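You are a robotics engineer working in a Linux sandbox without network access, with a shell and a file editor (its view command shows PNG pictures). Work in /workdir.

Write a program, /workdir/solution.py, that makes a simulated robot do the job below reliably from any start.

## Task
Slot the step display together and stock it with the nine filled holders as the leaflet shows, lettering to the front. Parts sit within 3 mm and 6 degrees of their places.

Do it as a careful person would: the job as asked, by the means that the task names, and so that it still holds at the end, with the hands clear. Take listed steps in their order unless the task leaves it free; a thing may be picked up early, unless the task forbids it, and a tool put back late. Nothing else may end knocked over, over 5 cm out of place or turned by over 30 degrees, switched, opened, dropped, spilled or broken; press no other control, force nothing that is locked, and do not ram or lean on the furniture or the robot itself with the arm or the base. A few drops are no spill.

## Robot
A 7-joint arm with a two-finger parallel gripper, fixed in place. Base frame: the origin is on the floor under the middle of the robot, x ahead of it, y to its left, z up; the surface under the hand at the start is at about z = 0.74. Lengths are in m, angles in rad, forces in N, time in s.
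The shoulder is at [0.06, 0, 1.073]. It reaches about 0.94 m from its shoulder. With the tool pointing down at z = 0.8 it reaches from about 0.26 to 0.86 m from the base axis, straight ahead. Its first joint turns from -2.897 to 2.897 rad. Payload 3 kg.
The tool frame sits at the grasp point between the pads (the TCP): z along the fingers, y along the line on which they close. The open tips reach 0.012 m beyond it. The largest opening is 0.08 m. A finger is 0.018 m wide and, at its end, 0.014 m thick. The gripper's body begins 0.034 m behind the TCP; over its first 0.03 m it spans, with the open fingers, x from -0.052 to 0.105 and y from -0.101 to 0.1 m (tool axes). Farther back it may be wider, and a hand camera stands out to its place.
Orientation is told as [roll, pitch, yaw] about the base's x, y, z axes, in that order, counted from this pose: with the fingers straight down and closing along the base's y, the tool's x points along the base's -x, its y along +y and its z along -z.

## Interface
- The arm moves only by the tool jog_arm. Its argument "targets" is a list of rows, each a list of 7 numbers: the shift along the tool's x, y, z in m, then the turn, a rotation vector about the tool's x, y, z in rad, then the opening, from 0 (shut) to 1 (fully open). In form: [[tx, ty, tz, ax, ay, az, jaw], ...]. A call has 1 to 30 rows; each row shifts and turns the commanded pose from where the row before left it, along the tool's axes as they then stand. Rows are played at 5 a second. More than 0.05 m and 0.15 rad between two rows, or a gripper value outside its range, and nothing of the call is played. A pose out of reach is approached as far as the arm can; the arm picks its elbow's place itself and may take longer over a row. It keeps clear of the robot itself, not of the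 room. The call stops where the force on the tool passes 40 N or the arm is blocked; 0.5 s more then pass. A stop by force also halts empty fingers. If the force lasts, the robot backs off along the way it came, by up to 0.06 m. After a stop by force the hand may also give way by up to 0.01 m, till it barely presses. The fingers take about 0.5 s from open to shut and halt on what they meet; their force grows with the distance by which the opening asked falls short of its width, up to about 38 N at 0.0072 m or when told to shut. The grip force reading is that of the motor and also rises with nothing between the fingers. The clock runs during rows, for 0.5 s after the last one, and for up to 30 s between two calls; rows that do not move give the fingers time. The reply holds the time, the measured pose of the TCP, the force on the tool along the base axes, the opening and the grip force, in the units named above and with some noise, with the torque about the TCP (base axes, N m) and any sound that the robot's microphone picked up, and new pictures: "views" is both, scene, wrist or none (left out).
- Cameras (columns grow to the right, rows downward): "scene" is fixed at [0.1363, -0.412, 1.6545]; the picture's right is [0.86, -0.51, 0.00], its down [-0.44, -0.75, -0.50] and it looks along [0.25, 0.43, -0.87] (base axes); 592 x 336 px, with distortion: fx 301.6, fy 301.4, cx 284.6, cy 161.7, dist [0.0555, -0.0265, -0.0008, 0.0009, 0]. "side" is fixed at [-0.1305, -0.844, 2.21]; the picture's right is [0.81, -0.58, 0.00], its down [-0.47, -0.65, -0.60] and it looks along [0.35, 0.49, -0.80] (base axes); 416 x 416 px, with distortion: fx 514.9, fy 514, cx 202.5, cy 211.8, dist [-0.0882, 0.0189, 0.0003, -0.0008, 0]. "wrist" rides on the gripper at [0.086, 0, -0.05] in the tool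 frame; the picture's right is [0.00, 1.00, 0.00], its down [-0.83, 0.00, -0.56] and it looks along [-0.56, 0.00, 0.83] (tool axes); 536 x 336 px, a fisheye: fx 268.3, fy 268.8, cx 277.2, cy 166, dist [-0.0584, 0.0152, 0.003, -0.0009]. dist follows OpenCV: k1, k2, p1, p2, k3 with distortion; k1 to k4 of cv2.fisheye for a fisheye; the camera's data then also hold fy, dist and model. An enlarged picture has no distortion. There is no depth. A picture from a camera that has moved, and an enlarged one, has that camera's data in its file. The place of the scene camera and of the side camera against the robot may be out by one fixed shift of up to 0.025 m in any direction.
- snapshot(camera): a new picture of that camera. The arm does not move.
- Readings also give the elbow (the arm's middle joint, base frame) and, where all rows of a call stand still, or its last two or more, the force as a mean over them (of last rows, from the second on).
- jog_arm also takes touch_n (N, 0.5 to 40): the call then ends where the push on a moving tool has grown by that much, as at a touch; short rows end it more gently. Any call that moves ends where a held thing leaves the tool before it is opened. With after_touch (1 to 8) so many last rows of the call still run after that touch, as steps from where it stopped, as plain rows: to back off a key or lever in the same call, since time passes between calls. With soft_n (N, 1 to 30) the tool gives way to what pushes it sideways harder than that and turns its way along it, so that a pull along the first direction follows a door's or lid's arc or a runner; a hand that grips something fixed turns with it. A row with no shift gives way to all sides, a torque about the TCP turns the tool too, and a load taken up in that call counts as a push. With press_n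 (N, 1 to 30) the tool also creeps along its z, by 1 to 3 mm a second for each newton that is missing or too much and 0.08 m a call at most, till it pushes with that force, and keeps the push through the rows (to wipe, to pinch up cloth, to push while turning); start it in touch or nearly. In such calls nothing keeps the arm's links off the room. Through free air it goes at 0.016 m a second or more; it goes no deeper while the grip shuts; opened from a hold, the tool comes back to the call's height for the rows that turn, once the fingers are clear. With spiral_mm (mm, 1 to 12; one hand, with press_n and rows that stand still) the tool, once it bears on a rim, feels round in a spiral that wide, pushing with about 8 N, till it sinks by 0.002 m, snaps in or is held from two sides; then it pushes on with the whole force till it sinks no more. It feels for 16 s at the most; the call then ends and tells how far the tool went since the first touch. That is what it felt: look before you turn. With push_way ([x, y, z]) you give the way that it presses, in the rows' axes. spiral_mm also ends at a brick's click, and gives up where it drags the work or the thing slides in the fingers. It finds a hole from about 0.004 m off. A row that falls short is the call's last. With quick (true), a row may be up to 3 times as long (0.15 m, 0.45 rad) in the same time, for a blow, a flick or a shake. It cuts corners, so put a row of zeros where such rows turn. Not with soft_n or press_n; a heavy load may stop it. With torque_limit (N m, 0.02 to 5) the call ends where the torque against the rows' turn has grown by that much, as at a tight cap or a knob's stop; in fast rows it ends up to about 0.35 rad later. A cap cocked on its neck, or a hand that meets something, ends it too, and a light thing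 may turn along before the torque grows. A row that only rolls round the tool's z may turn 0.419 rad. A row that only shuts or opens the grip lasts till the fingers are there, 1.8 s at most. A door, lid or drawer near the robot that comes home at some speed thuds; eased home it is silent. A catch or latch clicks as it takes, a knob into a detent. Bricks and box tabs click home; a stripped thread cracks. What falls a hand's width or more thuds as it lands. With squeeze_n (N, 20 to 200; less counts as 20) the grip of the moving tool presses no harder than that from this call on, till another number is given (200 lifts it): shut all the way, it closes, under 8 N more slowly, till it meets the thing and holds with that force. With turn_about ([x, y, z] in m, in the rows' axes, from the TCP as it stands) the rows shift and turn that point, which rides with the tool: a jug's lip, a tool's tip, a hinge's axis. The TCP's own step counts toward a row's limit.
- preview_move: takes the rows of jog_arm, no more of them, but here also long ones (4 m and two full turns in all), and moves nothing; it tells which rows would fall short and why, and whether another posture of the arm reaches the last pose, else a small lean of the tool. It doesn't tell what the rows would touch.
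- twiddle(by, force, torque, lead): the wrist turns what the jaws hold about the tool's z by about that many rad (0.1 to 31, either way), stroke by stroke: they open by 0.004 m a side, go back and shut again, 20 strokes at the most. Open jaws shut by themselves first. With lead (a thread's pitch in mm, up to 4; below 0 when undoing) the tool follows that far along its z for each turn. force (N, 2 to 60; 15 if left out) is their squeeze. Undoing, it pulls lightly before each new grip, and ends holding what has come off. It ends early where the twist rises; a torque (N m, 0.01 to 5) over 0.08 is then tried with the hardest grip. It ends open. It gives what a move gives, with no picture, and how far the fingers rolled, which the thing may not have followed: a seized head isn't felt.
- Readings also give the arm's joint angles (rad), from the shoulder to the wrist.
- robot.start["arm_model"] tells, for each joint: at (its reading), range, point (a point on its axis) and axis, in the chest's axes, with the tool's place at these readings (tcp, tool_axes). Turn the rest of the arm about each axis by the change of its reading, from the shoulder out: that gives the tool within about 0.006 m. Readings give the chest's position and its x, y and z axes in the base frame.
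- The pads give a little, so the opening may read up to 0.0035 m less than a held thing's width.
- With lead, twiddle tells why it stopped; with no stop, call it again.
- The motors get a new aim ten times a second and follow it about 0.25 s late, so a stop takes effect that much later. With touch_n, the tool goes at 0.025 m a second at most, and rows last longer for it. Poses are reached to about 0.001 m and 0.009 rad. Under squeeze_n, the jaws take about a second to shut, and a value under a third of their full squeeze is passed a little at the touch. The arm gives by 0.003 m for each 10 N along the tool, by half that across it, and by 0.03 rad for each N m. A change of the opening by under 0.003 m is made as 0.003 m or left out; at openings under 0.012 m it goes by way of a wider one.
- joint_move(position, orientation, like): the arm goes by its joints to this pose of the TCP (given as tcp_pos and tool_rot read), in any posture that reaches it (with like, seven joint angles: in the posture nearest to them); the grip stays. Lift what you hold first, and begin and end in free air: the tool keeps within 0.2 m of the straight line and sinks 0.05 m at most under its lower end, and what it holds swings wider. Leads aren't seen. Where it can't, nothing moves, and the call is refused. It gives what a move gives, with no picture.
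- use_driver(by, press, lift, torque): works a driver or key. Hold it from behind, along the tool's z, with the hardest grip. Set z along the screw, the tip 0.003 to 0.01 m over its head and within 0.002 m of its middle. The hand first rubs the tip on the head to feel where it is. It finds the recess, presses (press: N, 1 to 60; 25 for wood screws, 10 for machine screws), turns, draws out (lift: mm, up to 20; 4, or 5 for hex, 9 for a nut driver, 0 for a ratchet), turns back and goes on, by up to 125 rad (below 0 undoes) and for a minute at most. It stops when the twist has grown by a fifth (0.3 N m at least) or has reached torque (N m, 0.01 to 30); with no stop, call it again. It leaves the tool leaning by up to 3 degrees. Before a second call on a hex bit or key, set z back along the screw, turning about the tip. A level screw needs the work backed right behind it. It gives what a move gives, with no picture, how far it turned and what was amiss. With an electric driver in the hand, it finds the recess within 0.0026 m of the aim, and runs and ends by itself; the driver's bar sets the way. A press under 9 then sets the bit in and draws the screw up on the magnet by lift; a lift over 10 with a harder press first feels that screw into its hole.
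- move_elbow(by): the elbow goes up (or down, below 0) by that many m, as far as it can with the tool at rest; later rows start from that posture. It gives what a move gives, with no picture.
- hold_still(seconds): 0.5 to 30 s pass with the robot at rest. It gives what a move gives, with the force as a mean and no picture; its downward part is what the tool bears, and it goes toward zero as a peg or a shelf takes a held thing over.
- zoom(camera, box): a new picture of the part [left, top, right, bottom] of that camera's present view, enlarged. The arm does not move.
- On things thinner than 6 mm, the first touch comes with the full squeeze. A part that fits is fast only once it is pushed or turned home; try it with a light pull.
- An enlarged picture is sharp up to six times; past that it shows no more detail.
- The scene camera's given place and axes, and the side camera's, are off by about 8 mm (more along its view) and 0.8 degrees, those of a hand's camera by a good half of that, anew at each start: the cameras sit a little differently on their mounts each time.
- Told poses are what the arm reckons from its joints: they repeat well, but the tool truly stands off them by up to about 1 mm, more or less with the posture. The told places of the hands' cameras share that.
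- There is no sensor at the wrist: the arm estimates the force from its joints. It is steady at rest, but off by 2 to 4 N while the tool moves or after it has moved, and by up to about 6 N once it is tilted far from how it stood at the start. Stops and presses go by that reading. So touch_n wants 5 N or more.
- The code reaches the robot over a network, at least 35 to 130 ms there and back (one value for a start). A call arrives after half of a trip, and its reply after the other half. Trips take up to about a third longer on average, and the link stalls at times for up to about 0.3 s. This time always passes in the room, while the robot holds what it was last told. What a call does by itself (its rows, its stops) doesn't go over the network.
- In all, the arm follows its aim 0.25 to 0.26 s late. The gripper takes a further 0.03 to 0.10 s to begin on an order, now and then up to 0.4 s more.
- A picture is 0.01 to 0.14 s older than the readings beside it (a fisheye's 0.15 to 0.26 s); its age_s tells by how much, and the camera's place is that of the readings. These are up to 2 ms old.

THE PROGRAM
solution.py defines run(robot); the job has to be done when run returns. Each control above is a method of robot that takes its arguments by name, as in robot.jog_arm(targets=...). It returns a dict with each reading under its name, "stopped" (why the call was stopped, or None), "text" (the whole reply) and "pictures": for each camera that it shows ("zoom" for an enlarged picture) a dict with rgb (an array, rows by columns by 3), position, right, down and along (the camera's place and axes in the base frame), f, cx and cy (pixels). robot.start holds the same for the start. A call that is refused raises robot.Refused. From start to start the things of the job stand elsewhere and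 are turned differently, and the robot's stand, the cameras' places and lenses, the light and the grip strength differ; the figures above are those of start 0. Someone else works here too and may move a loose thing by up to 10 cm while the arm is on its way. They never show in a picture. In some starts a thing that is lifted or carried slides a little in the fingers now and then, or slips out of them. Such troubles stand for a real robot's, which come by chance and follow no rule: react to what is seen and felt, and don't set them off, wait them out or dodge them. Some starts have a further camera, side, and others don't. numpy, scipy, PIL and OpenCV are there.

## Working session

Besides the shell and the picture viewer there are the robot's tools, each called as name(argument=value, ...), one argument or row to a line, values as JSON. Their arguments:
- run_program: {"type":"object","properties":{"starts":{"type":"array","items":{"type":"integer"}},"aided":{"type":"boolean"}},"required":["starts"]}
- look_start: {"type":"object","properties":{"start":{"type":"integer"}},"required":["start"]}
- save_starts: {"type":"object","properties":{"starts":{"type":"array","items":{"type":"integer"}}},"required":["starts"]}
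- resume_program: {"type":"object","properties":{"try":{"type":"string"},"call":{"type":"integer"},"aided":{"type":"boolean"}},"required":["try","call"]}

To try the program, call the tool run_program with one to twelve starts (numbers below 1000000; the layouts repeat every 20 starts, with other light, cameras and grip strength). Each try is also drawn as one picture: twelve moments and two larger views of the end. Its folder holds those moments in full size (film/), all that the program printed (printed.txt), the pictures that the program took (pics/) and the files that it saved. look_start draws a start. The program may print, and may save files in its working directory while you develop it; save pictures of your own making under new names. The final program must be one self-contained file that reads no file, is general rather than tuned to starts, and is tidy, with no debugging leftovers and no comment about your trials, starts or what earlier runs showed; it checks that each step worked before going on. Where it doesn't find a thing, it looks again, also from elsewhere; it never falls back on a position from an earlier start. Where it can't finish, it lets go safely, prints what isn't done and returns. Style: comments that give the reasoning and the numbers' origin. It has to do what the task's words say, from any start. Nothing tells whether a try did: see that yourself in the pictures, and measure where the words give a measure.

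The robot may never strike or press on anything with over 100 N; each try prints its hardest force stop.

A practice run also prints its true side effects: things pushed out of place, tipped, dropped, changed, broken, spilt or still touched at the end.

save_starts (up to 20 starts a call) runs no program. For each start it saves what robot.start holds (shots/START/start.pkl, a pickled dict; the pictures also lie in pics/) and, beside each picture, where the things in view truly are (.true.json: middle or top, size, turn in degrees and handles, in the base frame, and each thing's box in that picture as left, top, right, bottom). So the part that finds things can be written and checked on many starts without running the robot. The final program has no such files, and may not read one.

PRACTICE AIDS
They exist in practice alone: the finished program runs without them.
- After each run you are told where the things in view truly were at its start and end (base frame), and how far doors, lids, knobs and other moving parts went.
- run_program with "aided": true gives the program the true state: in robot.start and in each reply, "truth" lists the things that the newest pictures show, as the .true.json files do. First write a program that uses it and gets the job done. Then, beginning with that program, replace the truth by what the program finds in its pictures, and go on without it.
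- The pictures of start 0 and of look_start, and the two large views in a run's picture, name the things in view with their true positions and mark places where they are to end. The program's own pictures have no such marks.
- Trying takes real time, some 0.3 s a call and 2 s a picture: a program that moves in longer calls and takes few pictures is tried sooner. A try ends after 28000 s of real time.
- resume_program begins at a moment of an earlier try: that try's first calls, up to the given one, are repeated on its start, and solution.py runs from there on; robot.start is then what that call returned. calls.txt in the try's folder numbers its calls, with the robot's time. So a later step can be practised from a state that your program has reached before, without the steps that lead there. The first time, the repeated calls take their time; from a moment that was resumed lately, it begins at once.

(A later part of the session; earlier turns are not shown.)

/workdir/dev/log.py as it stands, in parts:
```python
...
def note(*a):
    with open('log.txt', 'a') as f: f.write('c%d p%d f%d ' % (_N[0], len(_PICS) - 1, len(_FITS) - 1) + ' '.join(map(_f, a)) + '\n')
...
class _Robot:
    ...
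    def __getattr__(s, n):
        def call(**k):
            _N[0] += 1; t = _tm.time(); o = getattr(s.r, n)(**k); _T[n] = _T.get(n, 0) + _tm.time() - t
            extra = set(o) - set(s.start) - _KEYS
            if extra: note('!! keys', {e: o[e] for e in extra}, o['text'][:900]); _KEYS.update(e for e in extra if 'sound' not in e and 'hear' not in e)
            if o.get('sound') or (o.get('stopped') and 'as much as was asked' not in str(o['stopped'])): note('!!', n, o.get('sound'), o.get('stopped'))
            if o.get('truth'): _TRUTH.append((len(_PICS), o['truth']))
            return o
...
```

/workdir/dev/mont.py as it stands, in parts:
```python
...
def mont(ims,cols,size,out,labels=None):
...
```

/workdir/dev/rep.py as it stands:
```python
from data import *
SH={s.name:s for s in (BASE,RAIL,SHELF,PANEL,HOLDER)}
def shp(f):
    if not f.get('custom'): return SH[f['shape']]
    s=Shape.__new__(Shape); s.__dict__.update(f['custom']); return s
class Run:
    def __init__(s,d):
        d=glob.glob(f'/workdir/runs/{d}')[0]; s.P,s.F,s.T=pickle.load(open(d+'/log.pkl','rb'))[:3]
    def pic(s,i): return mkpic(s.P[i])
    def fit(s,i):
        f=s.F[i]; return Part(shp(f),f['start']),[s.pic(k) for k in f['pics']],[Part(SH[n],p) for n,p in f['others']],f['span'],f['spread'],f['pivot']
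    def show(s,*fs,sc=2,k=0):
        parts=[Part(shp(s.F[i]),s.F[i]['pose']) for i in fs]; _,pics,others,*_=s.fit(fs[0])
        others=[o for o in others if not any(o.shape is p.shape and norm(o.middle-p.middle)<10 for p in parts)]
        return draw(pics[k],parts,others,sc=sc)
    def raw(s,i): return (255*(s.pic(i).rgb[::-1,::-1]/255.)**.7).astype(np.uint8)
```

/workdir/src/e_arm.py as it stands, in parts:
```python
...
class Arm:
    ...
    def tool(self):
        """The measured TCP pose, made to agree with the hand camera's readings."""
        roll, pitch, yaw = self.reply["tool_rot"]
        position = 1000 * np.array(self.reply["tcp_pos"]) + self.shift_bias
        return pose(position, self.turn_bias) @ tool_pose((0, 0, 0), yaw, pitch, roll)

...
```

```bash
cd /workdir; grep -v "align\|found" runs/013_start1/log.txt | cut -c1-200; echo; grep -v "align\|found\| down\| shut" runs/013_start3/log.txt | cut -c1-230
```

```text
c1 p-1 f-1 !! keys {'mean force': [0.01, 0.0, 0.0]} time_s: 1.1
tcp_pos: [0.3887, 0.1319, 1.0682]
tool_rot: [0.0, 0.0, 0.0]
force: [0.1, 0.0, 0.1]
mean force: [0.01, 0.0, 0.0]
wrist_torque: [0.0, 0.01, 0.0]
finger_gap: 0.08
finger_force: 0.1
joint angles: [0.447, -0.607, -0.059, 2.658, -0.038, 1.091, 0.415]
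elbow: [-0.04, -0.0529, 1.3791]
chest position: [-0.0, -0.0002, 1.0731]
chest axes: [[1.0, 0.0, 0.0], [0.0, 1.0, 0.0], [0.0, 0.0, 1.0]]
c2 p-1 f-1 !! keys {'taken': ''} taken
c2 p0 f-1 mat [345.07 825.90] 0.43
c3 p0 f-1 !! keys {"joints allow a turn about the tool's z of": [1.745, -4.189]} time_s: 5.0
tcp_pos: [0.3617, 0.5706, 1.1401]
tool_rot: [0.002, 0.298, 0.786]
force: [-0.6, 0.4, -0.4]
mean force: [-0.6, 0.7, 0.34]
wrist_torque: [0.03, -0.05, 0.14]
finger_gap: 0.08
finger_force: 0.0
joint angles: [0.862, 0.546, 0.298, 1.101, -0.051, 1.796, 0.349]
elbow: [0.1921, 0.1911, 1.302]
joints allow a turn about the tool's z of: [1.745, -4.189]
chest position: [-0.0, -0.0002, 1.0731]
chest axes: [[1.0, 0.0, 0.0], [0.0, 1.0, 0.0], [0.0, 0.0, 1.0]]
c5 p1 f-1 mat [333.75 797.62] 0.38
c8 p1 f-1 !! keys {'1.53 times; it has an f, cx and cy of its own': ''} 1.53 times; it has an f, cx and cy of its own
c11 p2 f-1 !! keys {'1.55 times; it has an f, cx and cy of its own': ''} 1.55 times; it has an f, cx and cy of its own
c14 p3 f-1 !! keys {'1.60 times; it has an f, cx and cy of its own': ''} 1.60 times; it has an f, cx and cy of its own
c20 p5 f-1 !! keys {'1.52 times; it has an f, cx and cy of its own': ''} 1.52 times; it has an f, cx and cy of its own
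c23 p6 f-1 !! keys {'1.59 times; it has an f, cx and cy of its own': ''} 1.59 times; it has an f, cx and cy of its own
c26 p7 f15 !! keys {'2.08 times; it has an f, cx and cy of its own': ''} 2.08 times; it has an f, cx and cy of its own
c29 p8 f15 !! keys {'1.72 times; it has an f, cx and cy of its own': ''} 1.72 times; it has an f, cx and cy of its own
c32 p9 f15 !! keys {'1.35 times; it has an f, cx and cy of its own': ''} 1.35 times; it has an f, cx and cy of its own
c38 p11 f15 !! keys {'2.06 times; it has an f, cx and cy of its own': ''} 2.06 times; it has an f, cx and cy of its own
c41 p12 f15 !! keys {'1.90 times; it has an f, cx and cy of its own': ''} 1.90 times; it has an f, cx and cy of its own
c41 p13 f27 calib [0.83 0.86 0.85 0.82 0.93 0.85] [0.88 -3.78 8.10 -3.85 2.71 4.88] 0.15 0.42
c41 p13 f59 == right side panel 60.40
c42 p13 f59 !! keys {'out of reach, approached as far as the arm can': 'row 26 (row 26: the arm is stretched; short by 0.004 m and 0.052 rad)'} time_s: 85.7
tcp_pos: [0.3322, 0.676, 0.9379]
tool_rot: [-0.009, 0.344, 1.386]
force: [0.4, 0.8, -0.2]
wrist_torque: [0.1, 0.17, 0.05]
finger_gap: 0.0199
finger_force: 0.1
joint angles: [1.145, 1.206, 0.239, 0.454, -0.279, 1.834, -0.143]
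elbow: [0.176, 0.303, 1.111]
out of reach, approached as far as the arm can: row 26 (row 26: the arm is stretched; short by 0.004 m and 0.052 rad)
joints allow a turn about the tool's z of: [2.269, -3.491]
chest position: [-0.0, -0.0002, 1.0731]
chest axes: [[1.0, 0.0, 0.0], [0.0, 1.0, 0.0], [0.0, 0.0, 1.0]]
c45 p13 f59 !! keys {'2.26 times; it has an f, cx and cy of its own': ''} 2.26 times; it has an f, cx and cy of its own
c45 p14 f60  pick 0.72 [-0.89 0.50 0.18 -1.47 1.32 3.21]
c54 p14 f60  down False [0.36 0.16 0.78 -1.76 -5.53 2.13] [1.00 0.30 2.00]
c55 p14 f60  shut 5.70 36.80 [0.90 0.20 2.00]
c56 p14 f60  lift None 5.70 [1.30 -0.20 -1.60]
c59 p14 f60 !! keys {'1.25 times; it has an f, cx and cy of its own': ''} 1.25 times; it has an f, cx and cy of its own
c59 p15 f61   grip 0.86 [0.04 -0.22 -0.95 2.40 -2.85 -1.21] 5.70
c59 p15 f62   seat 0.74 [0.18 0.28 -0.02 -0.18 -0.10 -0.38]
c74 p15 f62  insert [0 0] False False [-0.50 -0.10 1.02 -4.18 -0.99 -1.13] [-0.20 -0.10 2.60] [0.13 0.09 0.10]
c76 p15 f62 !! keys {'1.34 times; it has an f, cx and cy of its own': ''} 1.34 times; it has an f, cx and cy of its own
c76 p16 f63   grip 0.85 [-0.08 -0.00 0.05 0.13 1.18 -0.13] 5.70
c76 p16 f63   lift 0.48 0.61
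c80 p16 f63 !! keys {'1.51 times; it has an f, cx and cy of its own': ''} 1.51 times; it has an f, cx and cy of its own
c80 p17 f64  placed 0.87 [-0.45 -0.31 0.93 1.20 1.76 0.71]
c80 p17 f64 FAILED
c84 p18 f64 !! keys {'1.50 times; it has an f, cx and cy of its own': ''} 1.50 times; it has an f, cx and cy of its own
c99 p23 f64 !! keys {'1.56 times; it has an f, cx and cy of its own': ''} 1.56 times; it has an f, cx and cy of its own
c99 p24 f89 FAILED
c118 p31 f114 FAILED
c131 p35 f114 !! keys {'1.49 times; it has an f, cx and cy of its own': ''} 1.49 times; it has an f, cx and cy of its own
c137 p38 f139 FAILED
c138 p39 f139 real time 294.10 {'hold_still': 36.77375602722168, 'snapshot': 24.27891707420349, 'jog_arm': 134.11043643951416, 'zoom': 41.14181303977966}

c1 p-1 f-1 !! keys {'mean force': [0.05, 0.64, 0.43]} time_s: 1.1
tcp_pos: [0.4282, 0.2366, 1.0655]
tool_rot: [0.0, 0.0, 0.002]
force: [0.0, 0.7, 0.5]
mean force: [0.05, 0.64, 0.43]
wrist_torque: [-0.08, -0.01, 0.01]
finger_gap: 0.0799
finger_force: 0.0
joint angles: [0.56, -0.325, 0.01, 2.433, 0.003, 1.031, 0.567]
elbow: [0.0412, -0.0109, 1.399]
chest position: [0.0, 0.0, 1.0729]
chest axes: [[1.0, 0.0, 0.0], [0.0, 1.0, 0.0], [0.0, 0.0, 1.0]]
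c2 p-1 f-1 !! keys {'taken': ''} taken
c2 p0 f-1 mat [344.00 840.00] 0.50
c3 p0 f-1 !! keys {"joints allow a turn about the tool's z of": [1.92, -3.665]} time_s: 3.7
tcp_pos: [0.5665, 0.0731, 1.1386]
tool_rot: [0.002, 0.347, -0.002]
force: [2.3, 0.0, 2.0]
mean force: [2.15, -0.32, 2.13]
wrist_torque: [-0.24, 0.17, -0.04]
finger_gap: 0.0799
finger_force: 0.0
joint angles: [0.367, 0.079, -0.251, 1.754, 0.061, 1.656, 0.108]
elbow: [0.165, 0.0179, 1.382]
joints allow a turn about the tool's z of: [1.92, -3.665]
chest position: [0.0, 0.0, 1.0729]
chest axes: [[1.0, 0.0, 0.0], [0.0, 1.0, 0.0], [0.0, 0.0, 1.0]]
c5 p1 f-1 mat [320.00 760.00] 0.34
c8 p1 f-1 !! keys {'1.56 times; it has an f, cx and cy of its own': ''} 1.56 times; it has an f, cx and cy of its own
c23 p6 f-1 !! keys {'1.55 times; it has an f, cx and cy of its own': ''} 1.55 times; it has an f, cx and cy of its own
c26 p7 f15 !! keys {'2.06 times; it has an f, cx and cy of its own': ''} 2.06 times; it has an f, cx and cy of its own
c29 p8 f15 !! keys {'1.71 times; it has an f, cx and cy of its own': ''} 1.71 times; it has an f, cx and cy of its own
c32 p9 f15 !! keys {'1.35 times; it has an f, cx and cy of its own': ''} 1.35 times; it has an f, cx and cy of its own
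c35 p10 f15 !! keys {'1.72 times; it has an f, cx and cy of its own': ''} 1.72 times; it has an f, cx and cy of its own
c38 p11 f15 !! keys {'2.07 times; it has an f, cx and cy of its own': ''} 2.07 times; it has an f, cx and cy of its own
c41 p12 f15 !! keys {'1.88 times; it has an f, cx and cy of its own': ''} 1.88 times; it has an f, cx and cy of its own
c41 p13 f27 calib [0.83 0.83 0.83 0.77 0.89 0.81] [2.83 -0.20 -10.76 1.30 1.42 3.13] 0.15 0.93
c41 p13 f55 == right side panel 58.70
c45 p14 f56  pick 0.83 [-1.49 -0.78 -0.07 -0.73 0.99 -4.29]
c50 p14 f56  lift None 5.80 [-0.70 0.30 -0.30]
c52 p14 f56    unsettled [0.14 0.30 0.43 -0.30 1.99 1.99]
c54 p14 f56 !! keys {'1.23 times; it has an f, cx and cy of its own': ''} 1.23 times; it has an f, cx and cy of its own
c54 p15 f57   grip 0.86 [0.11 0.15 -0.11 -2.61 -2.78 0.56] 5.80
c54 p15 f58   seat 0.74 [-0.17 0.21 -0.09 -0.09 0.05 -0.81]
c62 p15 f58  insert [0 0] True False [0.31 -0.09 0.16 3.91 -1.47 0.43] [0.70 -0.30 2.00] [-0.11 -0.03 -0.05]
c64 p15 f58 !! keys {'1.34 times; it has an f, cx and cy of its own': ''} 1.34 times; it has an f, cx and cy of its own
c64 p16 f59   grip 0.89 [-0.01 0.01 0.06 -0.59 0.89 -0.96] 5.80
c64 p16 f59   lift 0.56 0.62
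c68 p17 f60  placed 0.87 [0.40 0.32 0.61 1.16 0.46 1.40]
c68 p17 f60 == left side panel 114.80
c71 p18 f61  pick 0.82 [-1.56 -0.54 -0.22 -0.71 -0.61 -5.96]
c75 p18 f61  lift None 5.80 [-0.70 0.70 -0.70]
c78 p18 f61 !! keys {'1.28 times; it has an f, cx and cy of its own': ''} 1.28 times; it has an f, cx and cy of its own
c78 p19 f62   grip 0.87 [0.36 -0.12 -0.11 1.68 -2.73 4.86] 5.80
c78 p19 f63   seat 0.79 [-0.51 0.32 -0.04 0.45 0.04 0.31]
c90 p19 f63  insert [0 0] True False [0.39 0.07 0.31 0.75 0.52 -2.36] [0.50 -0.20 4.70] [-0.05 -0.03 0.03]
c92 p19 f63 !! keys {'1.33 times; it has an f, cx and cy of its own': ''} 1.33 times; it has an f, cx and cy of its own
c92 p20 f64   grip 0.88 [-0.01 -0.02 -0.02 2.11 -0.15 1.71] 5.80
c92 p20 f64   lift 0.57 0.60
c96 p20 f64 !! keys {'1.70 times; it has an f, cx and cy of its own': ''} 1.70 times; it has an f, cx and cy of its own
c96 p21 f65  placed 0.86 [0.09 0.24 0.70 -0.27 -0.64 -4.09]
c96 p21 f65 == front rail 151.00
c98 p21 f65    unsettled [-0.12 0.30 0.48 -0.00 -2.00 0.01]
c100 p21 f65 !! keys {'1.67 times; it has an f, cx and cy of its own': ''} 1.67 times; it has an f, cx and cy of its own
c100 p22 f66  pick 0.87 [-0.10 -0.67 0.02 0.39 0.28 -3.93]
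c104 p22 f66  lift None 3.60 [2.30 0.10 -0.90]
c107 p22 f66 !! keys {'1.43 times; it has an f, cx and cy of its own': ''} 1.43 times; it has an f, cx and cy of its own
c107 p23 f67   grip 0.78 [0.11 -0.08 -0.76 -1.68 -4.27 3.98] 3.60
c107 p23 f68   seat 0.76 [0.64 -0.10 0.54 -0.67 0.40 0.49]
c110 p23 f68  insert [0 0] True False [0.13 0.32 0.07 5.20 2.13 2.02] [1.80 -0.80 3.20] [0.26 0.12 -0.18]
c112 p23 f68 !! keys {'1.64 times; it has an f, cx and cy of its own': ''} 1.64 times; it has an f, cx and cy of its own
c112 p24 f69   grip 0.80 [0.09 -0.01 -0.43 -0.20 -5.41 0.48] 3.60
c112 p24 f69   lift -0.68 1.02
c116 p24 f69 !! keys {'1.68 times; it has an f, cx and cy of its own': ''} 1.68 times; it has an f, cx and cy of its own
c116 p25 f70  placed 0.87 [0.08 0.21 0.29 7.06 0.29 2.05]
c116 p25 f70 == middle rail 178.80
c119 p26 f71  pick 0.90 [0.09 -0.21 0.03 0.22 -0.03 -4.65]
c127 p26 f71  lift None 3.60 [1.90 -1.90 -0.50]
c130 p26 f71 !! keys {'1.42 times; it has an f, cx and cy of its own': ''} 1.42 times; it has an f, cx and cy of its own
c130 p27 f72   grip 0.79 [0.50 -0.15 -0.15 -0.31 3.36 0.54] 3.60
c130 p27 f73   seat 0.83 [0.54 0.01 0.15 0.17 3.40 -0.10]
c133 p27 f73  insert [0 0] True False [0.08 -0.37 0.11 2.15 0.09 -1.22] [2.30 0.70 1.60] [-0.21 0.26 0.05]
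c135 p28 f74   grip 0.80 [0.08 0.07 -0.53 0.51 -4.74 -1.14] 3.60
c135 p28 f74   lift -0.06 1.13
c139 p29 f75  placed 0.89 [-0.16 -0.32 0.34 5.21 -3.03 2.08]
c139 p29 f75 == back rail 206.90
c142 p29 f75 !! keys {'1.66 times; it has an f, cx and cy of its own': ''} 1.66 times; it has an f, cx and cy of its own
c142 p30 f76  pick 0.90 [0.19 -0.54 0.03 0.22 -0.01 -5.11]
c149 p30 f76  lift None 3.60 [1.60 0.40 0.20]
c152 p31 f77   grip 0.84 [-0.04 -0.44 -0.81 0.15 4.80 -1.10] 3.60
c152 p31 f78   seat 0.81 [0.72 0.06 0.24 1.74 3.44 -0.11]
c164 p31 f78  insert [0 0] True False [-0.03 -0.39 0.46 2.10 2.79 3.15] [2.30 0.00 2.40] [-0.13 0.20 -0.06]
c166 p31 f78 !! keys {'1.65 times; it has an f, cx and cy of its own': ''} 1.65 times; it has an f, cx and cy of its own
c166 p32 f79   grip 0.76 [0.06 0.02 -0.34 0.27 -2.42 -0.64] 3.60
c166 p32 f79   lift 0.02 0.87
c170 p33 f80  placed 0.90 [-0.65 -0.15 -0.13 0.51 -3.36 3.54]
c170 p33 f80 == back shelf 245.40
c173 p33 f80 !! keys {'0.93 times; it has an f, cx and cy of its own': ''} 0.93 times; it has an f, cx and cy of its own
c173 p34 f81  pick 0.81 [-1.16 0.16 -0.61 -0.73 0.55 -4.46]
c178 p34 f81  lift None 62.20 [0.10 0.80 -0.90]
c181 p34 f81 !! keys {'0.47 times; it has an f, cx and cy of its own': ''} 0.47 times; it has an f, cx and cy of its own
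c181 p35 f82   grip 0.75 [0.39 -0.03 0.21 -0.35 -1.85 -0.62] 62.20
c181 p35 f83   seat 0.73 [-0.73 0.40 0.09 0.67 -0.23 1.73]
c186 p35 f83  insert [0 0] True False [0.20 0.24 0.29 -0.54 -3.03 0.07] [1.10 -0.30 1.80] [0.11 0.04 0.17]
c188 p35 f83 !! keys {'0.73 times; it has an f, cx and cy of its own': ''} 0.73 times; it has an f, cx and cy of its own
c188 p36 f84   grip 0.73 [-0.00 0.04 -0.09 -0.67 -1.73 -0.98] 62.20
c188 p36 f84   lift -0.31 0.19
c192 p36 f84 !! keys {'1.11 times; it has an f, cx and cy of its own': ''} 1.11 times; it has an f, cx and cy of its own
c192 p37 f85  placed 0.81 [0.74 0.23 0.03 0.76 1.33 -0.55]
c192 p37 f85 == middle shelf 274.00
c195 p37 f85 !! keys {'0.92 times; it has an f, cx and cy of its own': ''} 0.92 times; it has an f, cx and cy of its own
c195 p38 f86  pick 0.81 [-1.06 -0.21 -0.38 1.18 1.05 -2.10]
c202 p38 f86  lift None 62.20 [0.80 -0.30 -0.90]
c204 p38 f86    unsettled [0.60 0.30 0.70 -5.01 3.00 -1.99]
c206 p39 f87   grip 0.50 [4.93 0.14 5.11 -3.33 -130.16 1.51] 62.20
c206 p39 f88   seat 0.71 [-0.39 0.17 0.05 0.70 0.67 1.29]
c220 p39 f88 !! keys {'stopped in row 4': "the force on the tool changed by as much as was asked; the commanded pose now lies on the row's line, as far along as the tool got"} time_s: 309.5
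tcp_pos: [0.5989, 0.0342, 0.8466]
tool_rot: [-0.002, 0.133, 0.003]
force: [0.4, -0.9, 1.7]
wrist_torque: [0.08, -0.06, -0.09]
finger_gap: 0.0622
finger_force: 35.2
joint angles: [0.45, 0.419, -0.386, 2.152, 0.243, 0.747, -0.108]
elbow: [0.252, 0.0579, 1.331]
joints allow a turn about the tool's z of: [2.618, -4.363]
chest position: [0.0, 0.0, 1.0729]
chest axes: [[1.0, 0.0, 0.0], [0.0, 1.0, 0.0], [0.0, 0.0, 1.0]]
stopped in row 4: the force on the tool changed by as much as was asked; the commanded pose now lies on the row's line, as far along as the tool got
c220 p39 f88  insert [0 0] True True [-0.36 0.23 9.64 -0.73 4.37 -1.82] [0.40 -0.90 1.70] [0.08 -0.06 -0.09]
c224 p39 f88 !! keys {'0.51 times; it has an f, cx and cy of its own': ''} 0.51 times; it has an f, cx and cy of its own
c224 p40 f89   grip 0.45 [0.12 -0.05 -0.03 1.69 -5.35 -0.26] 62.20
c224 p40 f89 FAILED
c229 p41 f89 !! keys {'1.60 times; it has an f, cx and cy of its own': ''} 1.60 times; it has an f, cx and cy of its own
c232 p42 f89 !! keys {'1.59 times; it has an f, cx and cy of its own': ''} 1.59 times; it has an f, cx and cy of its own
c244 p47 f145 == middle shelf 337.00
c247 p48 f146  pick 0.80 [-0.87 -0.46 0.63 0.60 2.41 -1.36]
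c252 p48 f146  lift None 62.20 [1.50 0.00 -0.80]
c254 p48 f146    unsettled [0.50 0.40 -0.10 -0.00 -0.00 -0.00]
c256 p49 f147   grip 0.77 [0.22 -0.05 -0.12 -0.35 -0.43 -0.93] 62.20
c256 p49 f148   seat 0.67 [2.47 0.03 0.14 0.54 0.19 0.36]
c260 p49 f148 !! keys {'stopped in row 3': "the force on the tool changed by as much as was asked; the commanded pose now lies on the row's line, as far along as the tool got"} time_s: 386.8
tcp_pos: [0.5959, 0.0346, 0.8414]
tool_rot: [0.005, -0.003, -0.002]
force: [0.3, -0.2, 1.7]
wrist_torque: [-0.21, 0.03, 0.03]
finger_gap: 0.0622
finger_force: 35.1
joint angles: [0.508, 0.389, -0.422, 2.262, 0.318, 0.539, -0.159]
elbow: [0.2421, 0.0631, 1.3369]
joints allow a turn about the tool's z of: [2.618, -4.363]
chest position: [0.0, 0.0, 1.0729]
chest axes: [[1.0, 0.0, 0.0], [0.0, 1.0, 0.0], [0.0, 0.0, 1.0]]
stopped in row 3: the force on the tool changed by as much as was asked; the commanded pose now lies on the row's line, as far along as the tool got
c260 p49 f148  insert [0 0] True True [-0.19 0.16 8.93 0.60 -0.27 1.08] [0.30 -0.20 1.70] [-0.21 0.03 0.03]
c264 p50 f149   grip 0.76 [-0.01 -0.06 0.02 -0.37 1.15 -0.32] 62.20
c264 p50 f150   seat 0.68 [2.42 -0.10 -0.05 0.53 0.07 0.50]
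c267 p50 f150 !! keys {'stopped in row 5': "the force on the tool changed by as much as was asked; the commanded pose now lies on the row's line, as far along as the tool got"} time_s: 394.4
tcp_pos: [0.5963, 0.0348, 0.8414]
tool_rot: [0.005, -0.003, -0.002]
force: [0.1, -1.0, 1.5]
wrist_torque: [-0.07, 0.07, -0.03]
finger_gap: 0.0622
finger_force: 35.2
joint angles: [0.497, 0.389, -0.412, 2.26, 0.311, 0.539, -0.154]
elbow: [0.2427, 0.0621, 1.3369]
joints allow a turn about the tool's z of: [2.618, -4.363]
chest position: [0.0, 0.0, 1.0729]
chest axes: [[1.0, 0.0, 0.0], [0.0, 1.0, 0.0], [0.0, 0.0, 1.0]]
stopped in row 5: the force on the tool changed by as much as was asked; the commanded pose now lies on the row's line, as far along as the tool got
c267 p50 f150  insert [0 0] True True [0.24 0.21 8.98 0.90 1.30 1.16] [0.10 -1.00 1.50] [-0.07 0.07 -0.03]
c271 p51 f151   grip 0.76 [0.01 0.00 -0.03 0.16 -2.03 0.15] 62.20
c271 p51 f152   seat 0.65 [2.44 -0.07 -0.04 0.56 0.08 0.78]
c276 p51 f152  insert [0 0.30] True True [0.34 0.41 9.01 0.65 -0.88 0.94] [-0.10 -1.60 2.80] [0.13 0.04 0.10]
c279 p51 f152    unsettled [0.10 0.20 0.50 0.00 1.00 0.00]
c281 p52 f153   grip 0.75 [-0.02 -0.05 0.02 -0.61 2.12 -0.40] 62.20
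c281 p52 f154   seat 0.65 [2.60 -0.15 0.07 0.56 0.37 0.67]
c284 p52 f154  insert [0 -0.30] True True [0.45 -0.16 9.27 -1.46 -1.13 1.45] [0.60 -0.50 2.50] [0.13 0.13 -0.04]
c288 p53 f155   grip 0.76 [-0.01 0.01 -0.05 -0.30 -0.68 0.41] 62.20
c288 p53 f156   seat 0.67 [2.50 -0.15 0.04 0.57 0.22 0.68]
c291 p53 f156 !! keys {'stopped in row 6': "the force on the tool changed by as much as was asked; the commanded pose now lies on the row's line, as far along as the tool got"} time_s: 420.6
tcp_pos: [0.5964, 0.0346, 0.8416]
tool_rot: [0.005, -0.007, -0.002]
force: [0.4, 0.1, 0.4]
wrist_torque: [-0.1, -0.03, 0.02]
finger_gap: 0.0622
finger_force: 34.5
joint angles: [0.468, 0.384, -0.384, 2.264, 0.29, 0.531, -0.14]
elbow: [0.2429, 0.0578, 1.3371]
joints allow a turn about the tool's z of: [2.618, -4.363]
chest position: [0.0, 0.0, 1.0729]
chest axes: [[1.0, 0.0, 0.0], [0.0, 1.0, 0.0], [0.0, 0.0, 1.0]]
stopped in row 6: the force on the tool changed by as much as was asked; the commanded pose now lies on the row's line, as far along as the tool got
c291 p53 f156  insert [0 0] True True [0.38 -0.09 9.34 1.86 -2.81 1.40] [0.40 0.10 0.40] [-0.10 -0.03 0.02]
c295 p54 f157   grip 0.76 [-0.00 0.01 0.00 -0.31 3.48 0.09] 62.20
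c295 p54 f158   seat 0.68 [2.31 -0.15 0.20 0.83 0.35 -0.97]
c302 p54 f158 !! keys {'stops so far': '1, the hardest at 43 N'} time_s: 432.4
tcp_pos: [0.5967, 0.0352, 0.8472]
tool_rot: [0.012, -0.014, -0.002]
force: [-0.4, -0.2, 4.1]
wrist_torque: [0.17, 0.18, 0.13]
finger_gap: 0.0622
finger_force: 34.9
joint angles: [0.45, 0.367, -0.368, 2.269, 0.279, 0.531, -0.133]
elbow: [0.24, 0.0541, 1.34]
joints allow a turn about the tool's z of: [2.618, -4.363]
chest position: [-0.0001, -0.0001, 1.0729]
chest axes: [[1.0, 0.0, 0.0004], [0.0, 1.0, 0.0003], [-0.0004, -0.0003, 1.0]]
stops so far: 1, the hardest at 43 N
stopped in row 3: the force on the tool passed its limit at 43 N (the readings are from after the stop); the commanded pose is now the measured one
c302 p54 f158 !! jog_arm None stopped in row 3: the force on the tool passed its limit at 43 N (the readings are from after the stop); the commanded pose is now the measured one
c303 p54 f158  insert [0 0.55] False True [1.26 0.94 14.42 13.71 -7.83 3.77] [0.40 -0.10 3.30] [-0.03 0.06 -0.01]
c307 p55 f159   grip 0.64 [-0.76 -0.12 1.83 -17.45 -11.42 10.89] 62.20
c307 p55 f160   seat 0.69 [2.53 0.14 0.34 0.70 0.74 0.99]
c311 p55 f160 !! jog_arm None stopped in row 3: the force on the tool passed its limit at 40 N (the readings are from after the stop); the commanded pose is now the measured one
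c312 p55 f160  insert [0 -0.55] False True [0.99 -1.02 13.67 -9.00 -0.00 -0.34] [0.40 0.30 1.60] [0.01 0.10 -0.02]
c316 p56 f161   grip 0.34 [5.79 -0.32 6.87 -3.41 -6.03 6.54] 4.10
c316 p56 f161 FAILED
c336 p63 f193 FAILED
c355 p70 f225 FAILED
c356 p71 f225 real time 738.25 {'hold_still': 84.94762802124023, 'snapshot': 19.730666399002075, 'jog_arm': 472.6855294704437, 'zoom': 76.40907526016235}
```

```bash
cd /workdir && python3 - <<'E'
s=open('dev/log.py').read()
a=s.index("            extra = set(o)"); b=s.index("            if o.get('sound')")
s=s[:a]+'''            extra = {e: str(o[e])[:110] for e in set(o) - set(s.start) if not any(w in e for w in ('mean force', 'taken', 'joints allow', 'times; it', 'stopped in', 'stops so far'))}
            if extra: note('!!', extra)
'''+s[b:]
s=s.replace("o.get('sound'), o.get('stopped'))","str(o.get('stopped'))[:130])")
open('dev/log.py','w').write(s)
E
cd dev; python3 -c "
from rep import *
r=Run('013_start3')
mont([r.show(82)[200:800],r.show(87)[200:800],r.raw(39)[100:400],r.raw(40)[100:400]],2,1000,'/workdir/pics/a.png')
for n,t in r.T:
    if n in (35,38,39,40): print(n,r.pic(n).tool[:3,3],[{k:v for k,v in x.items() if k not in('box','name')} for x in t if 'shelf' in x['name'] and x['centre'][2]>.8])
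"; grep "align" ../runs/013_start1/log.txt | sed -n 8,24p;  grep "align" ../runs/013_start3/log.txt | grep "p19\|p31\|p39"
```

```text
35 [650.91  34.24 878.4 ] []
35 [650.91  34.24 878.4 ] []
35 [650.91  34.24 878.4 ] []
35 [650.91  34.24 878.4 ] []
35 [650.91  34.24 878.4 ] []
35 [650.91  34.24 878.4 ] [{'centre': [0.651, 0.034, 0.866], 'size': [0.212, 0.054, 0.009], 'yaw': -90.0, 'tilt': 0, 'foot_top_z': [0.862, 0.871]}]
35 [650.91  34.24 878.4 ] [{'centre': [0.651, 0.034, 0.867], 'size': [0.212, 0.054, 0.009], 'yaw': -90.0, 'tilt': 0, 'foot_top_z': [0.862, 0.871]}]
35 [650.91  34.24 878.4 ] [{'centre': [0.651, 0.034, 0.867], 'size': [0.212, 0.054, 0.009], 'yaw': -90.0, 'tilt': 0, 'foot_top_z': [0.862, 0.871]}]
38 [479.27 301.22 792.95] [{'centre': [0.65, 0.035, 0.848], 'size': [0.212, 0.054, 0.009], 'yaw': -90.0, 'tilt': 0, 'foot_top_z': [0.844, 0.853]}]
38 [479.27 301.22 792.95] [{'centre': [0.65, 0.035, 0.848], 'size': [0.212, 0.054, 0.009], 'yaw': -90.0, 'tilt': 0, 'foot_top_z': [0.844, 0.853]}]
38 [479.27 301.22 792.95] [{'centre': [0.65, 0.035, 0.848], 'size': [0.212, 0.054, 0.009], 'yaw': -90.0, 'tilt': 0, 'foot_top_z': [0.844, 0.853]}]
39 [594.85  34.32 850.8 ] [{'centre': [0.65, 0.035, 0.848], 'size': [0.212, 0.054, 0.009], 'yaw': -90.0, 'tilt': 0, 'foot_top_z': [0.844, 0.853]}]
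39 [594.85  34.32 850.8 ] [{'centre': [0.65, 0.035, 0.848], 'size': [0.212, 0.054, 0.009], 'yaw': -90.0, 'tilt': 0, 'foot_top_z': [0.844, 0.853]}]
39 [594.85  34.32 850.8 ] [{'centre': [0.65, 0.035, 0.848], 'size': [0.212, 0.054, 0.009], 'yaw': -90.0, 'tilt': 0, 'foot_top_z': [0.844, 0.853]}]
39 [594.85  34.32 850.8 ] [{'centre': [0.65, 0.035, 0.848], 'size': [0.212, 0.054, 0.009], 'yaw': -90.0, 'tilt': 0, 'foot_top_z': [0.844, 0.853]}]
39 [594.85  34.32 850.8 ] [{'centre': [0.65, 0.035, 0.848], 'size': [0.212, 0.054, 0.009], 'yaw': -90.0, 'tilt': 0, 'foot_top_z': [0.844, 0.853]}]
39 [594.85  34.32 850.8 ] [{'centre': [0.65, 0.035, 0.848], 'size': [0.212, 0.054, 0.009], 'yaw': -90.0, 'tilt': 0, 'foot_top_z': [0.844, 0.853]}]
39 [594.85  34.32 850.8 ] [{'centre': [0.65, 0.035, 0.848], 'size': [0.212, 0.054, 0.009], 'yaw': -90.0, 'tilt': 0, 'foot_top_z': [0.844, 0.853]}]
39 [594.85  34.32 850.8 ] [{'centre': [0.596, 0.034, 0.837], 'size': [0.212, 0.054, 0.009], 'yaw': -90.0, 'tilt': 24, 'foot_top_z': [0.822, 0.852]}, {'centre': [0.65, 0.034, 0.848], 'size': [0.212, 0.054, 0.009], 'yaw': -90.0, 'tilt': 0, 'foot_top_z': [0.844, 0.853]}]
39 [594.85  34.32 850.8 ] [{'centre': [0.596, 0.035, 0.836], 'size': [0.212, 0.054, 0.009], 'yaw': -90.0, 'tilt': 25, 'foot_top_z': [0.82, 0.852]}, {'centre': [0.65, 0.035, 0.848], 'size': [0.212, 0.054, 0.009], 'yaw': -90.0, 'tilt': 0, 'foot_top_z': [0.844, 0.853]}]
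39 [594.85  34.32 850.8 ] [{'centre': [0.596, 0.035, 0.836], 'size': [0.212, 0.054, 0.009], 'yaw': -90.0, 'tilt': 25, 'foot_top_z': [0.82, 0.852]}, {'centre': [0.65, 0.035, 0.848], 'size': [0.212, 0.054, 0.009], 'yaw': -90.0, 'tilt': 0, 'foot_top_z': [0.844, 0.853]}]
39 [594.85  34.32 850.8 ] [{'centre': [0.596, 0.035, 0.836], 'size': [0.212, 0.054, 0.009], 'yaw': -90.0, 'tilt': 25, 'foot_top_z': [0.82, 0.852]}, {'centre': [0.65, 0.035, 0.848], 'size': [0.212, 0.054, 0.009], 'yaw': -90.0, 'tilt': 0, 'foot_top_z': [0.844, 0.853]}]
40 [599.97  33.54 855.42] [{'centre': [0.596, 0.034, 0.833], 'size': [0.212, 0.054, 0.009], 'yaw': -90.0, 'tilt': 17, 'foot_top_z': [0.82, 0.845]}, {'centre': [0.652, 0.034, 0.849], 'size': [0.212, 0.054, 0.009], 'yaw': -90.0, 'tilt': 1, 'foot_top_z': [0.844, 0.853]}]
40 [599.97  33.54 855.42] [{'centre': [0.598, 0.033, 0.834], 'size': [0.212, 0.054, 0.009], 'yaw': -90.0, 'tilt': 16, 'foot_top_z': [0.822, 0.846]}, {'centre': [0.653, 0.034, 0.849], 'size': [0.212, 0.054, 0.009], 'yaw': -90.0, 'tilt': 1, 'foot_top_z': [0.844, 0.854]}]
40 [599.97  33.54 855.42] [{'centre': [0.598, 0.034, 0.833], 'size': [0.212, 0.054, 0.009], 'yaw': -90.0, 'tilt': 15, 'foot_top_z': [0.821, 0.845]}, {'centre': [0.653, 0.034, 0.849], 'size': [0.212, 0.054, 0.009], 'yaw': -90.0, 'tilt': 1, 'foot_top_z': [0.844, 0.854]}]
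40 [599.97  33.54 855.42] [{'centre': [0.599, 0.034, 0.833], 'size': [0.212, 0.054, 0.009], 'yaw': -90.0, 'tilt': 15, 'foot_top_z': [0.821, 0.845]}, {'centre': [0.654, 0.034, 0.849], 'size': [0.212, 0.054, 0.009], 'yaw': -90.0, 'tilt': 1, 'foot_top_z': [0.844, 0.854]}]
40 [599.97  33.54 855.42] [{'centre': [0.599, 0.033, 0.832], 'size': [0.212, 0.054, 0.009], 'yaw': -90.0, 'tilt': 15, 'foot_top_z': [0.821, 0.844]}, {'centre': [0.654, 0.034, 0.849], 'size': [0.212, 0.054, 0.009], 'yaw': -90.0, 'tilt': 1, 'foot_top_z': [0.844, 0.854]}]
40 [599.97  33.54 855.42] [{'centre': [0.599, 0.034, 0.832], 'size': [0.212, 0.054, 0.009], 'yaw': -90.0, 'tilt': 15, 'foot_top_z': [0.821, 0.844]}, {'centre': [0.654, 0.034, 0.849], 'size': [0.212, 0.054, 0.009], 'yaw': -90.0, 'tilt': 1, 'foot_top_z': [0.844, 0.854]}]
40 [599.97  33.54 855.42] [{'centre': [0.599, 0.034, 0.833], 'size': [0.212, 0.054, 0.009], 'yaw': -90.0, 'tilt': 15, 'foot_top_z': [0.821, 0.845]}, {'centre': [0.654, 0.034, 0.849], 'size': [0.212, 0.054, 0.009], 'yaw': -90.0, 'tilt': 1, 'foot_top_z': [0.844, 0.854]}]
40 [599.97  33.54 855.42] [{'centre': [0.599, 0.033, 0.833], 'size': [0.212, 0.054, 0.009], 'yaw': -90.0, 'tilt': 15, 'foot_top_z': [0.821, 0.845]}, {'centre': [0.654, 0.033, 0.849], 'size': [0.212, 0.054, 0.009], 'yaw': -90.0, 'tilt': 1, 'foot_top_z': [0.844, 0.854]}]
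40 [599.97  33.54 855.42] [{'centre': [0.598, 0.034, 0.833], 'size': [0.212, 0.054, 0.009], 'yaw': -90.0, 'tilt': 15, 'foot_top_z': [0.821, 0.845]}, {'centre': [0.653, 0.035, 0.849], 'size': [0.212, 0.054, 0.009], 'yaw': -90.0, 'tilt': 0, 'foot_top_z': [0.844, 0.853]}]
40 [599.97  33.54 855.42] [{'centre': [0.598, 0.033, 0.834], 'size': [0.212, 0.054, 0.009], 'yaw': -90.0, 'tilt': 15, 'foot_top_z': [0.821, 0.846]}, {'centre': [0.654, 0.034, 0.849], 'size': [0.212, 0.054, 0.009], 'yaw': -90.0, 'tilt': 0, 'foot_top_z': [0.844, 0.853]}]
40 [599.97  33.54 855.42] [{'centre': [0.598, 0.034, 0.833], 'size': [0.212, 0.054, 0.009], 'yaw': -90.0, 'tilt': 15, 'foot_top_z': [0.821, 0.845]}, {'centre': [0.654, 0.035, 0.849], 'size': [0.212, 0.054, 0.009], 'yaw': -90.0, 'tilt': 0, 'foot_top_z': [0.844, 0.853]}]
40 [599.97  33.54 855.42] [{'centre': [0.598, 0.033, 0.833], 'size': [0.212, 0.054, 0.009], 'yaw': -90.0, 'tilt': 15, 'foot_top_z': [0.821, 0.845]}, {'centre': [0.654, 0.034, 0.849], 'size': [0.212, 0.054, 0.009], 'yaw': -90.0, 'tilt': 0, 'foot_top_z': [0.844, 0.853]}]
40 [599.97  33.54 855.42] [{'centre': [0.599, 0.034, 0.833], 'size': [0.212, 0.054, 0.009], 'yaw': -90.0, 'tilt': 15, 'foot_top_z': [0.821, 0.845]}, {'centre': [0.654, 0.034, 0.849], 'size': [0.212, 0.054, 0.009], 'yaw': -90.0, 'tilt': 1, 'foot_top_z': [0.844, 0.854]}]
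40 [599.97  33.54 855.42] [{'centre': [0.598, 0.034, 0.831], 'size': [0.212, 0.054, 0.009], 'yaw': -90.0, 'tilt': 14, 'foot_top_z': [0.82, 0.843]}, {'centre': [0.653, 0.035, 0.848], 'size': [0.212, 0.054, 0.009], 'yaw': -90.0, 'tilt': 0, 'foot_top_z': [0.844, 0.853]}]
40 [599.97  33.54 855.42] [{'centre': [0.598, 0.034, 0.836], 'size': [0.212, 0.054, 0.009], 'yaw': -90.0, 'tilt': 15, 'foot_top_z': [0.824, 0.848]}, {'centre': [0.654, 0.034, 0.849], 'size': [0.212, 0.054, 0.009], 'yaw': -90.0, 'tilt': 0, 'foot_top_z': [0.844, 0.853]}]
40 [599.97  33.54 855.42] [{'centre': [0.599, 0.034, 0.841], 'size': [0.212, 0.054, 0.009], 'yaw': -90.0, 'tilt': 17, 'foot_top_z': [0.828, 0.853]}, {'centre': [0.653, 0.034, 0.848], 'size': [0.212, 0.054, 0.009], 'yaw': -90.0, 'tilt': 0, 'foot_top_z': [0.844, 0.853]}]
40 [599.97  33.54 855.42] [{'centre': [0.599, 0.034, 0.841], 'size': [0.212, 0.054, 0.009], 'yaw': -90.0, 'tilt': 17, 'foot_top_z': [0.828, 0.853]}, {'centre': [0.653, 0.034, 0.848], 'size': [0.212, 0.054, 0.009], 'yaw': -90.0, 'tilt': 0, 'foot_top_z': [0.844, 0.853]}]
40 [599.97  33.54 855.42] [{'centre': [0.599, 0.034, 0.841], 'size': [0.212, 0.054, 0.009], 'yaw': -90.0, 'tilt': 17, 'foot_top_z': [0.828, 0.853]}, {'centre': [0.653, 0.034, 0.848], 'size': [0.212, 0.054, 0.009], 'yaw': -90.0, 'tilt': 0, 'foot_top_z': [0.844, 0.853]}]
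c52 p14 f60    align [-65.08 75.82 29.72 -470.81 -5.33 1448.49]
c53 p14 f60    align [0.36 0.23 0.05 -1.76 -5.53 2.13]
c59 p15 f62    align [1.17 -13.50 -8.33 7.03 -1.03 4.22]
c60 p15 f62    align [-0.86 0.02 0.19 -3.46 2.97 -4.45]
c61 p15 f62    align [-0.13 0.02 0.08 3.22 0.99 2.44]
c62 p15 f62    align [0.33 -0.36 -0.05 -8.20 -3.04 -1.91]
c63 p15 f62    align [-0.15 0.55 -0.41 8.00 2.97 4.93]
c64 p15 f62    align [0.24 -0.24 0.41 -3.44 -2.02 -2.44]
c65 p15 f62    align [0.03 -0.18 -0.23 -3.45 -1.03 -3.44]
c66 p15 f62    align [-0.42 0.45 0.48 7.99 0.97 3.92]
c67 p15 f62    align [0.08 -0.11 0.18 -3.45 0.97 -3.44]
c68 p15 f62    align [0.29 0.20 -0.32 1.32 0.99 4.04]
c69 p15 f62    align [0.21 0.12 0.28 0.38 -6.01 -4.65]
c70 p15 f62    align [-0.47 -0.01 -0.54 1.33 5.99 4.04]
c71 p15 f62    align [0.31 -0.19 0.81 -2.49 -2.03 -5.74]
c72 p15 f62    align [-0.28 -0.01 -0.32 -3.45 0.99 3.56]
c78 p19 f63    align [-1.34 14.43 -7.08 3.24 11.48 4.74]
c79 p19 f63    align [0.07 0.68 -0.12 5.18 -2.52 -2.56]
c80 p19 f63    align [-0.79 -0.65 -0.10 -7.67 -0.50 4.43]
c81 p19 f63    align [0.43 -0.01 -0.05 1.22 0.47 -4.95]
c82 p19 f63    align [0.03 -0.07 0.25 1.23 0.48 5.05]
c83 p19 f63    align [-0.38 0.27 0.17 -0.76 4.47 -3.65]
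c84 p19 f63    align [0.65 0.95 0.14 0.24 -8.53 -3.78]
c85 p19 f63    align [-0.76 -1.26 0.03 1.24 5.48 3.05]
c86 p19 f63    align [0.07 0.63 -0.22 -0.75 -2.52 2.36]
c87 p19 f63    align [0.37 -0.57 0.38 -0.75 -2.52 2.36]
c88 p19 f63    align [0.07 0.73 -0.22 -0.75 -2.52 2.36]
c89 p19 f63    align [-0.13 -0.07 0.08 -0.75 -2.52 2.36]
c152 p31 f78    align [0.61 0.13 -7.53 10.85 4.09 -0.81]
c153 p31 f78    align [-0.05 0.52 -0.36 1.86 1.14 4.91]
c154 p31 f78    align [-0.39 0.06 -0.34 -5.08 -4.75 -2.69]
c155 p31 f78    align [0.00 -0.53 0.27 -5.08 -4.75 -2.69]
c156 p31 f78    align [0.01 0.47 -0.04 -5.08 -4.75 -2.69]
c157 p31 f78    align [0.71 -0.03 0.07 -5.08 -4.75 -2.69]
c158 p31 f78    align [-0.60 -0.43 0.26 -5.08 -4.75 -2.69]
c159 p31 f78    align [0.41 0.67 -0.14 -5.08 -4.75 -2.69]
c160 p31 f78    align [-0.49 -0.14 -0.74 -5.08 -4.75 -2.69]
c161 p31 f78    align [-0.10 -0.53 0.37 -5.08 -4.75 -2.69]
c162 p31 f78    align [0.50 -0.13 0.27 -5.08 -4.75 -2.69]
c163 p31 f78    align [-0.30 0.47 0.56 -5.08 -4.75 -2.69]
c206 p39 f88    align [2.45 -0.94 -3.14 -6.71 130.61 3.13]
c207 p39 f88    align [2.01 -0.10 -0.25 1.74 -8.36 -0.31]
c208 p39 f88    align [0.52 0.30 -1.06 1.74 -8.36 -0.31]
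c209 p39 f88    align [0.51 -0.38 -0.06 3.72 -8.35 -0.57]
c210 p39 f88    align [-0.59 0.02 0.13 3.72 -8.35 -0.57]
c211 p39 f88    align [-0.39 0.32 0.53 3.72 -8.35 -0.57]
c212 p39 f88    align [-0.34 -0.28 0.65 3.71 -4.35 -0.57]
c213 p39 f88    align [-0.56 -0.19 0.17 3.70 -2.35 0.43]
c214 p39 f88    align [-0.37 0.71 0.07 3.70 -2.35 0.43]
c215 p39 f88    align [0.04 -0.57 0.47 5.68 -2.35 2.17]
c216 p39 f88    align [0.13 0.63 -0.43 5.68 -2.35 2.17]
c217 p39 f88    align [-0.26 -0.47 0.27 5.68 -2.35 2.17]
c218 p39 f88    align [0.03 0.53 -0.13 5.68 -2.35 2.17]
c219 p39 f88    align [-0.46 -0.07 0.07 5.68 -2.35 2.17]
```

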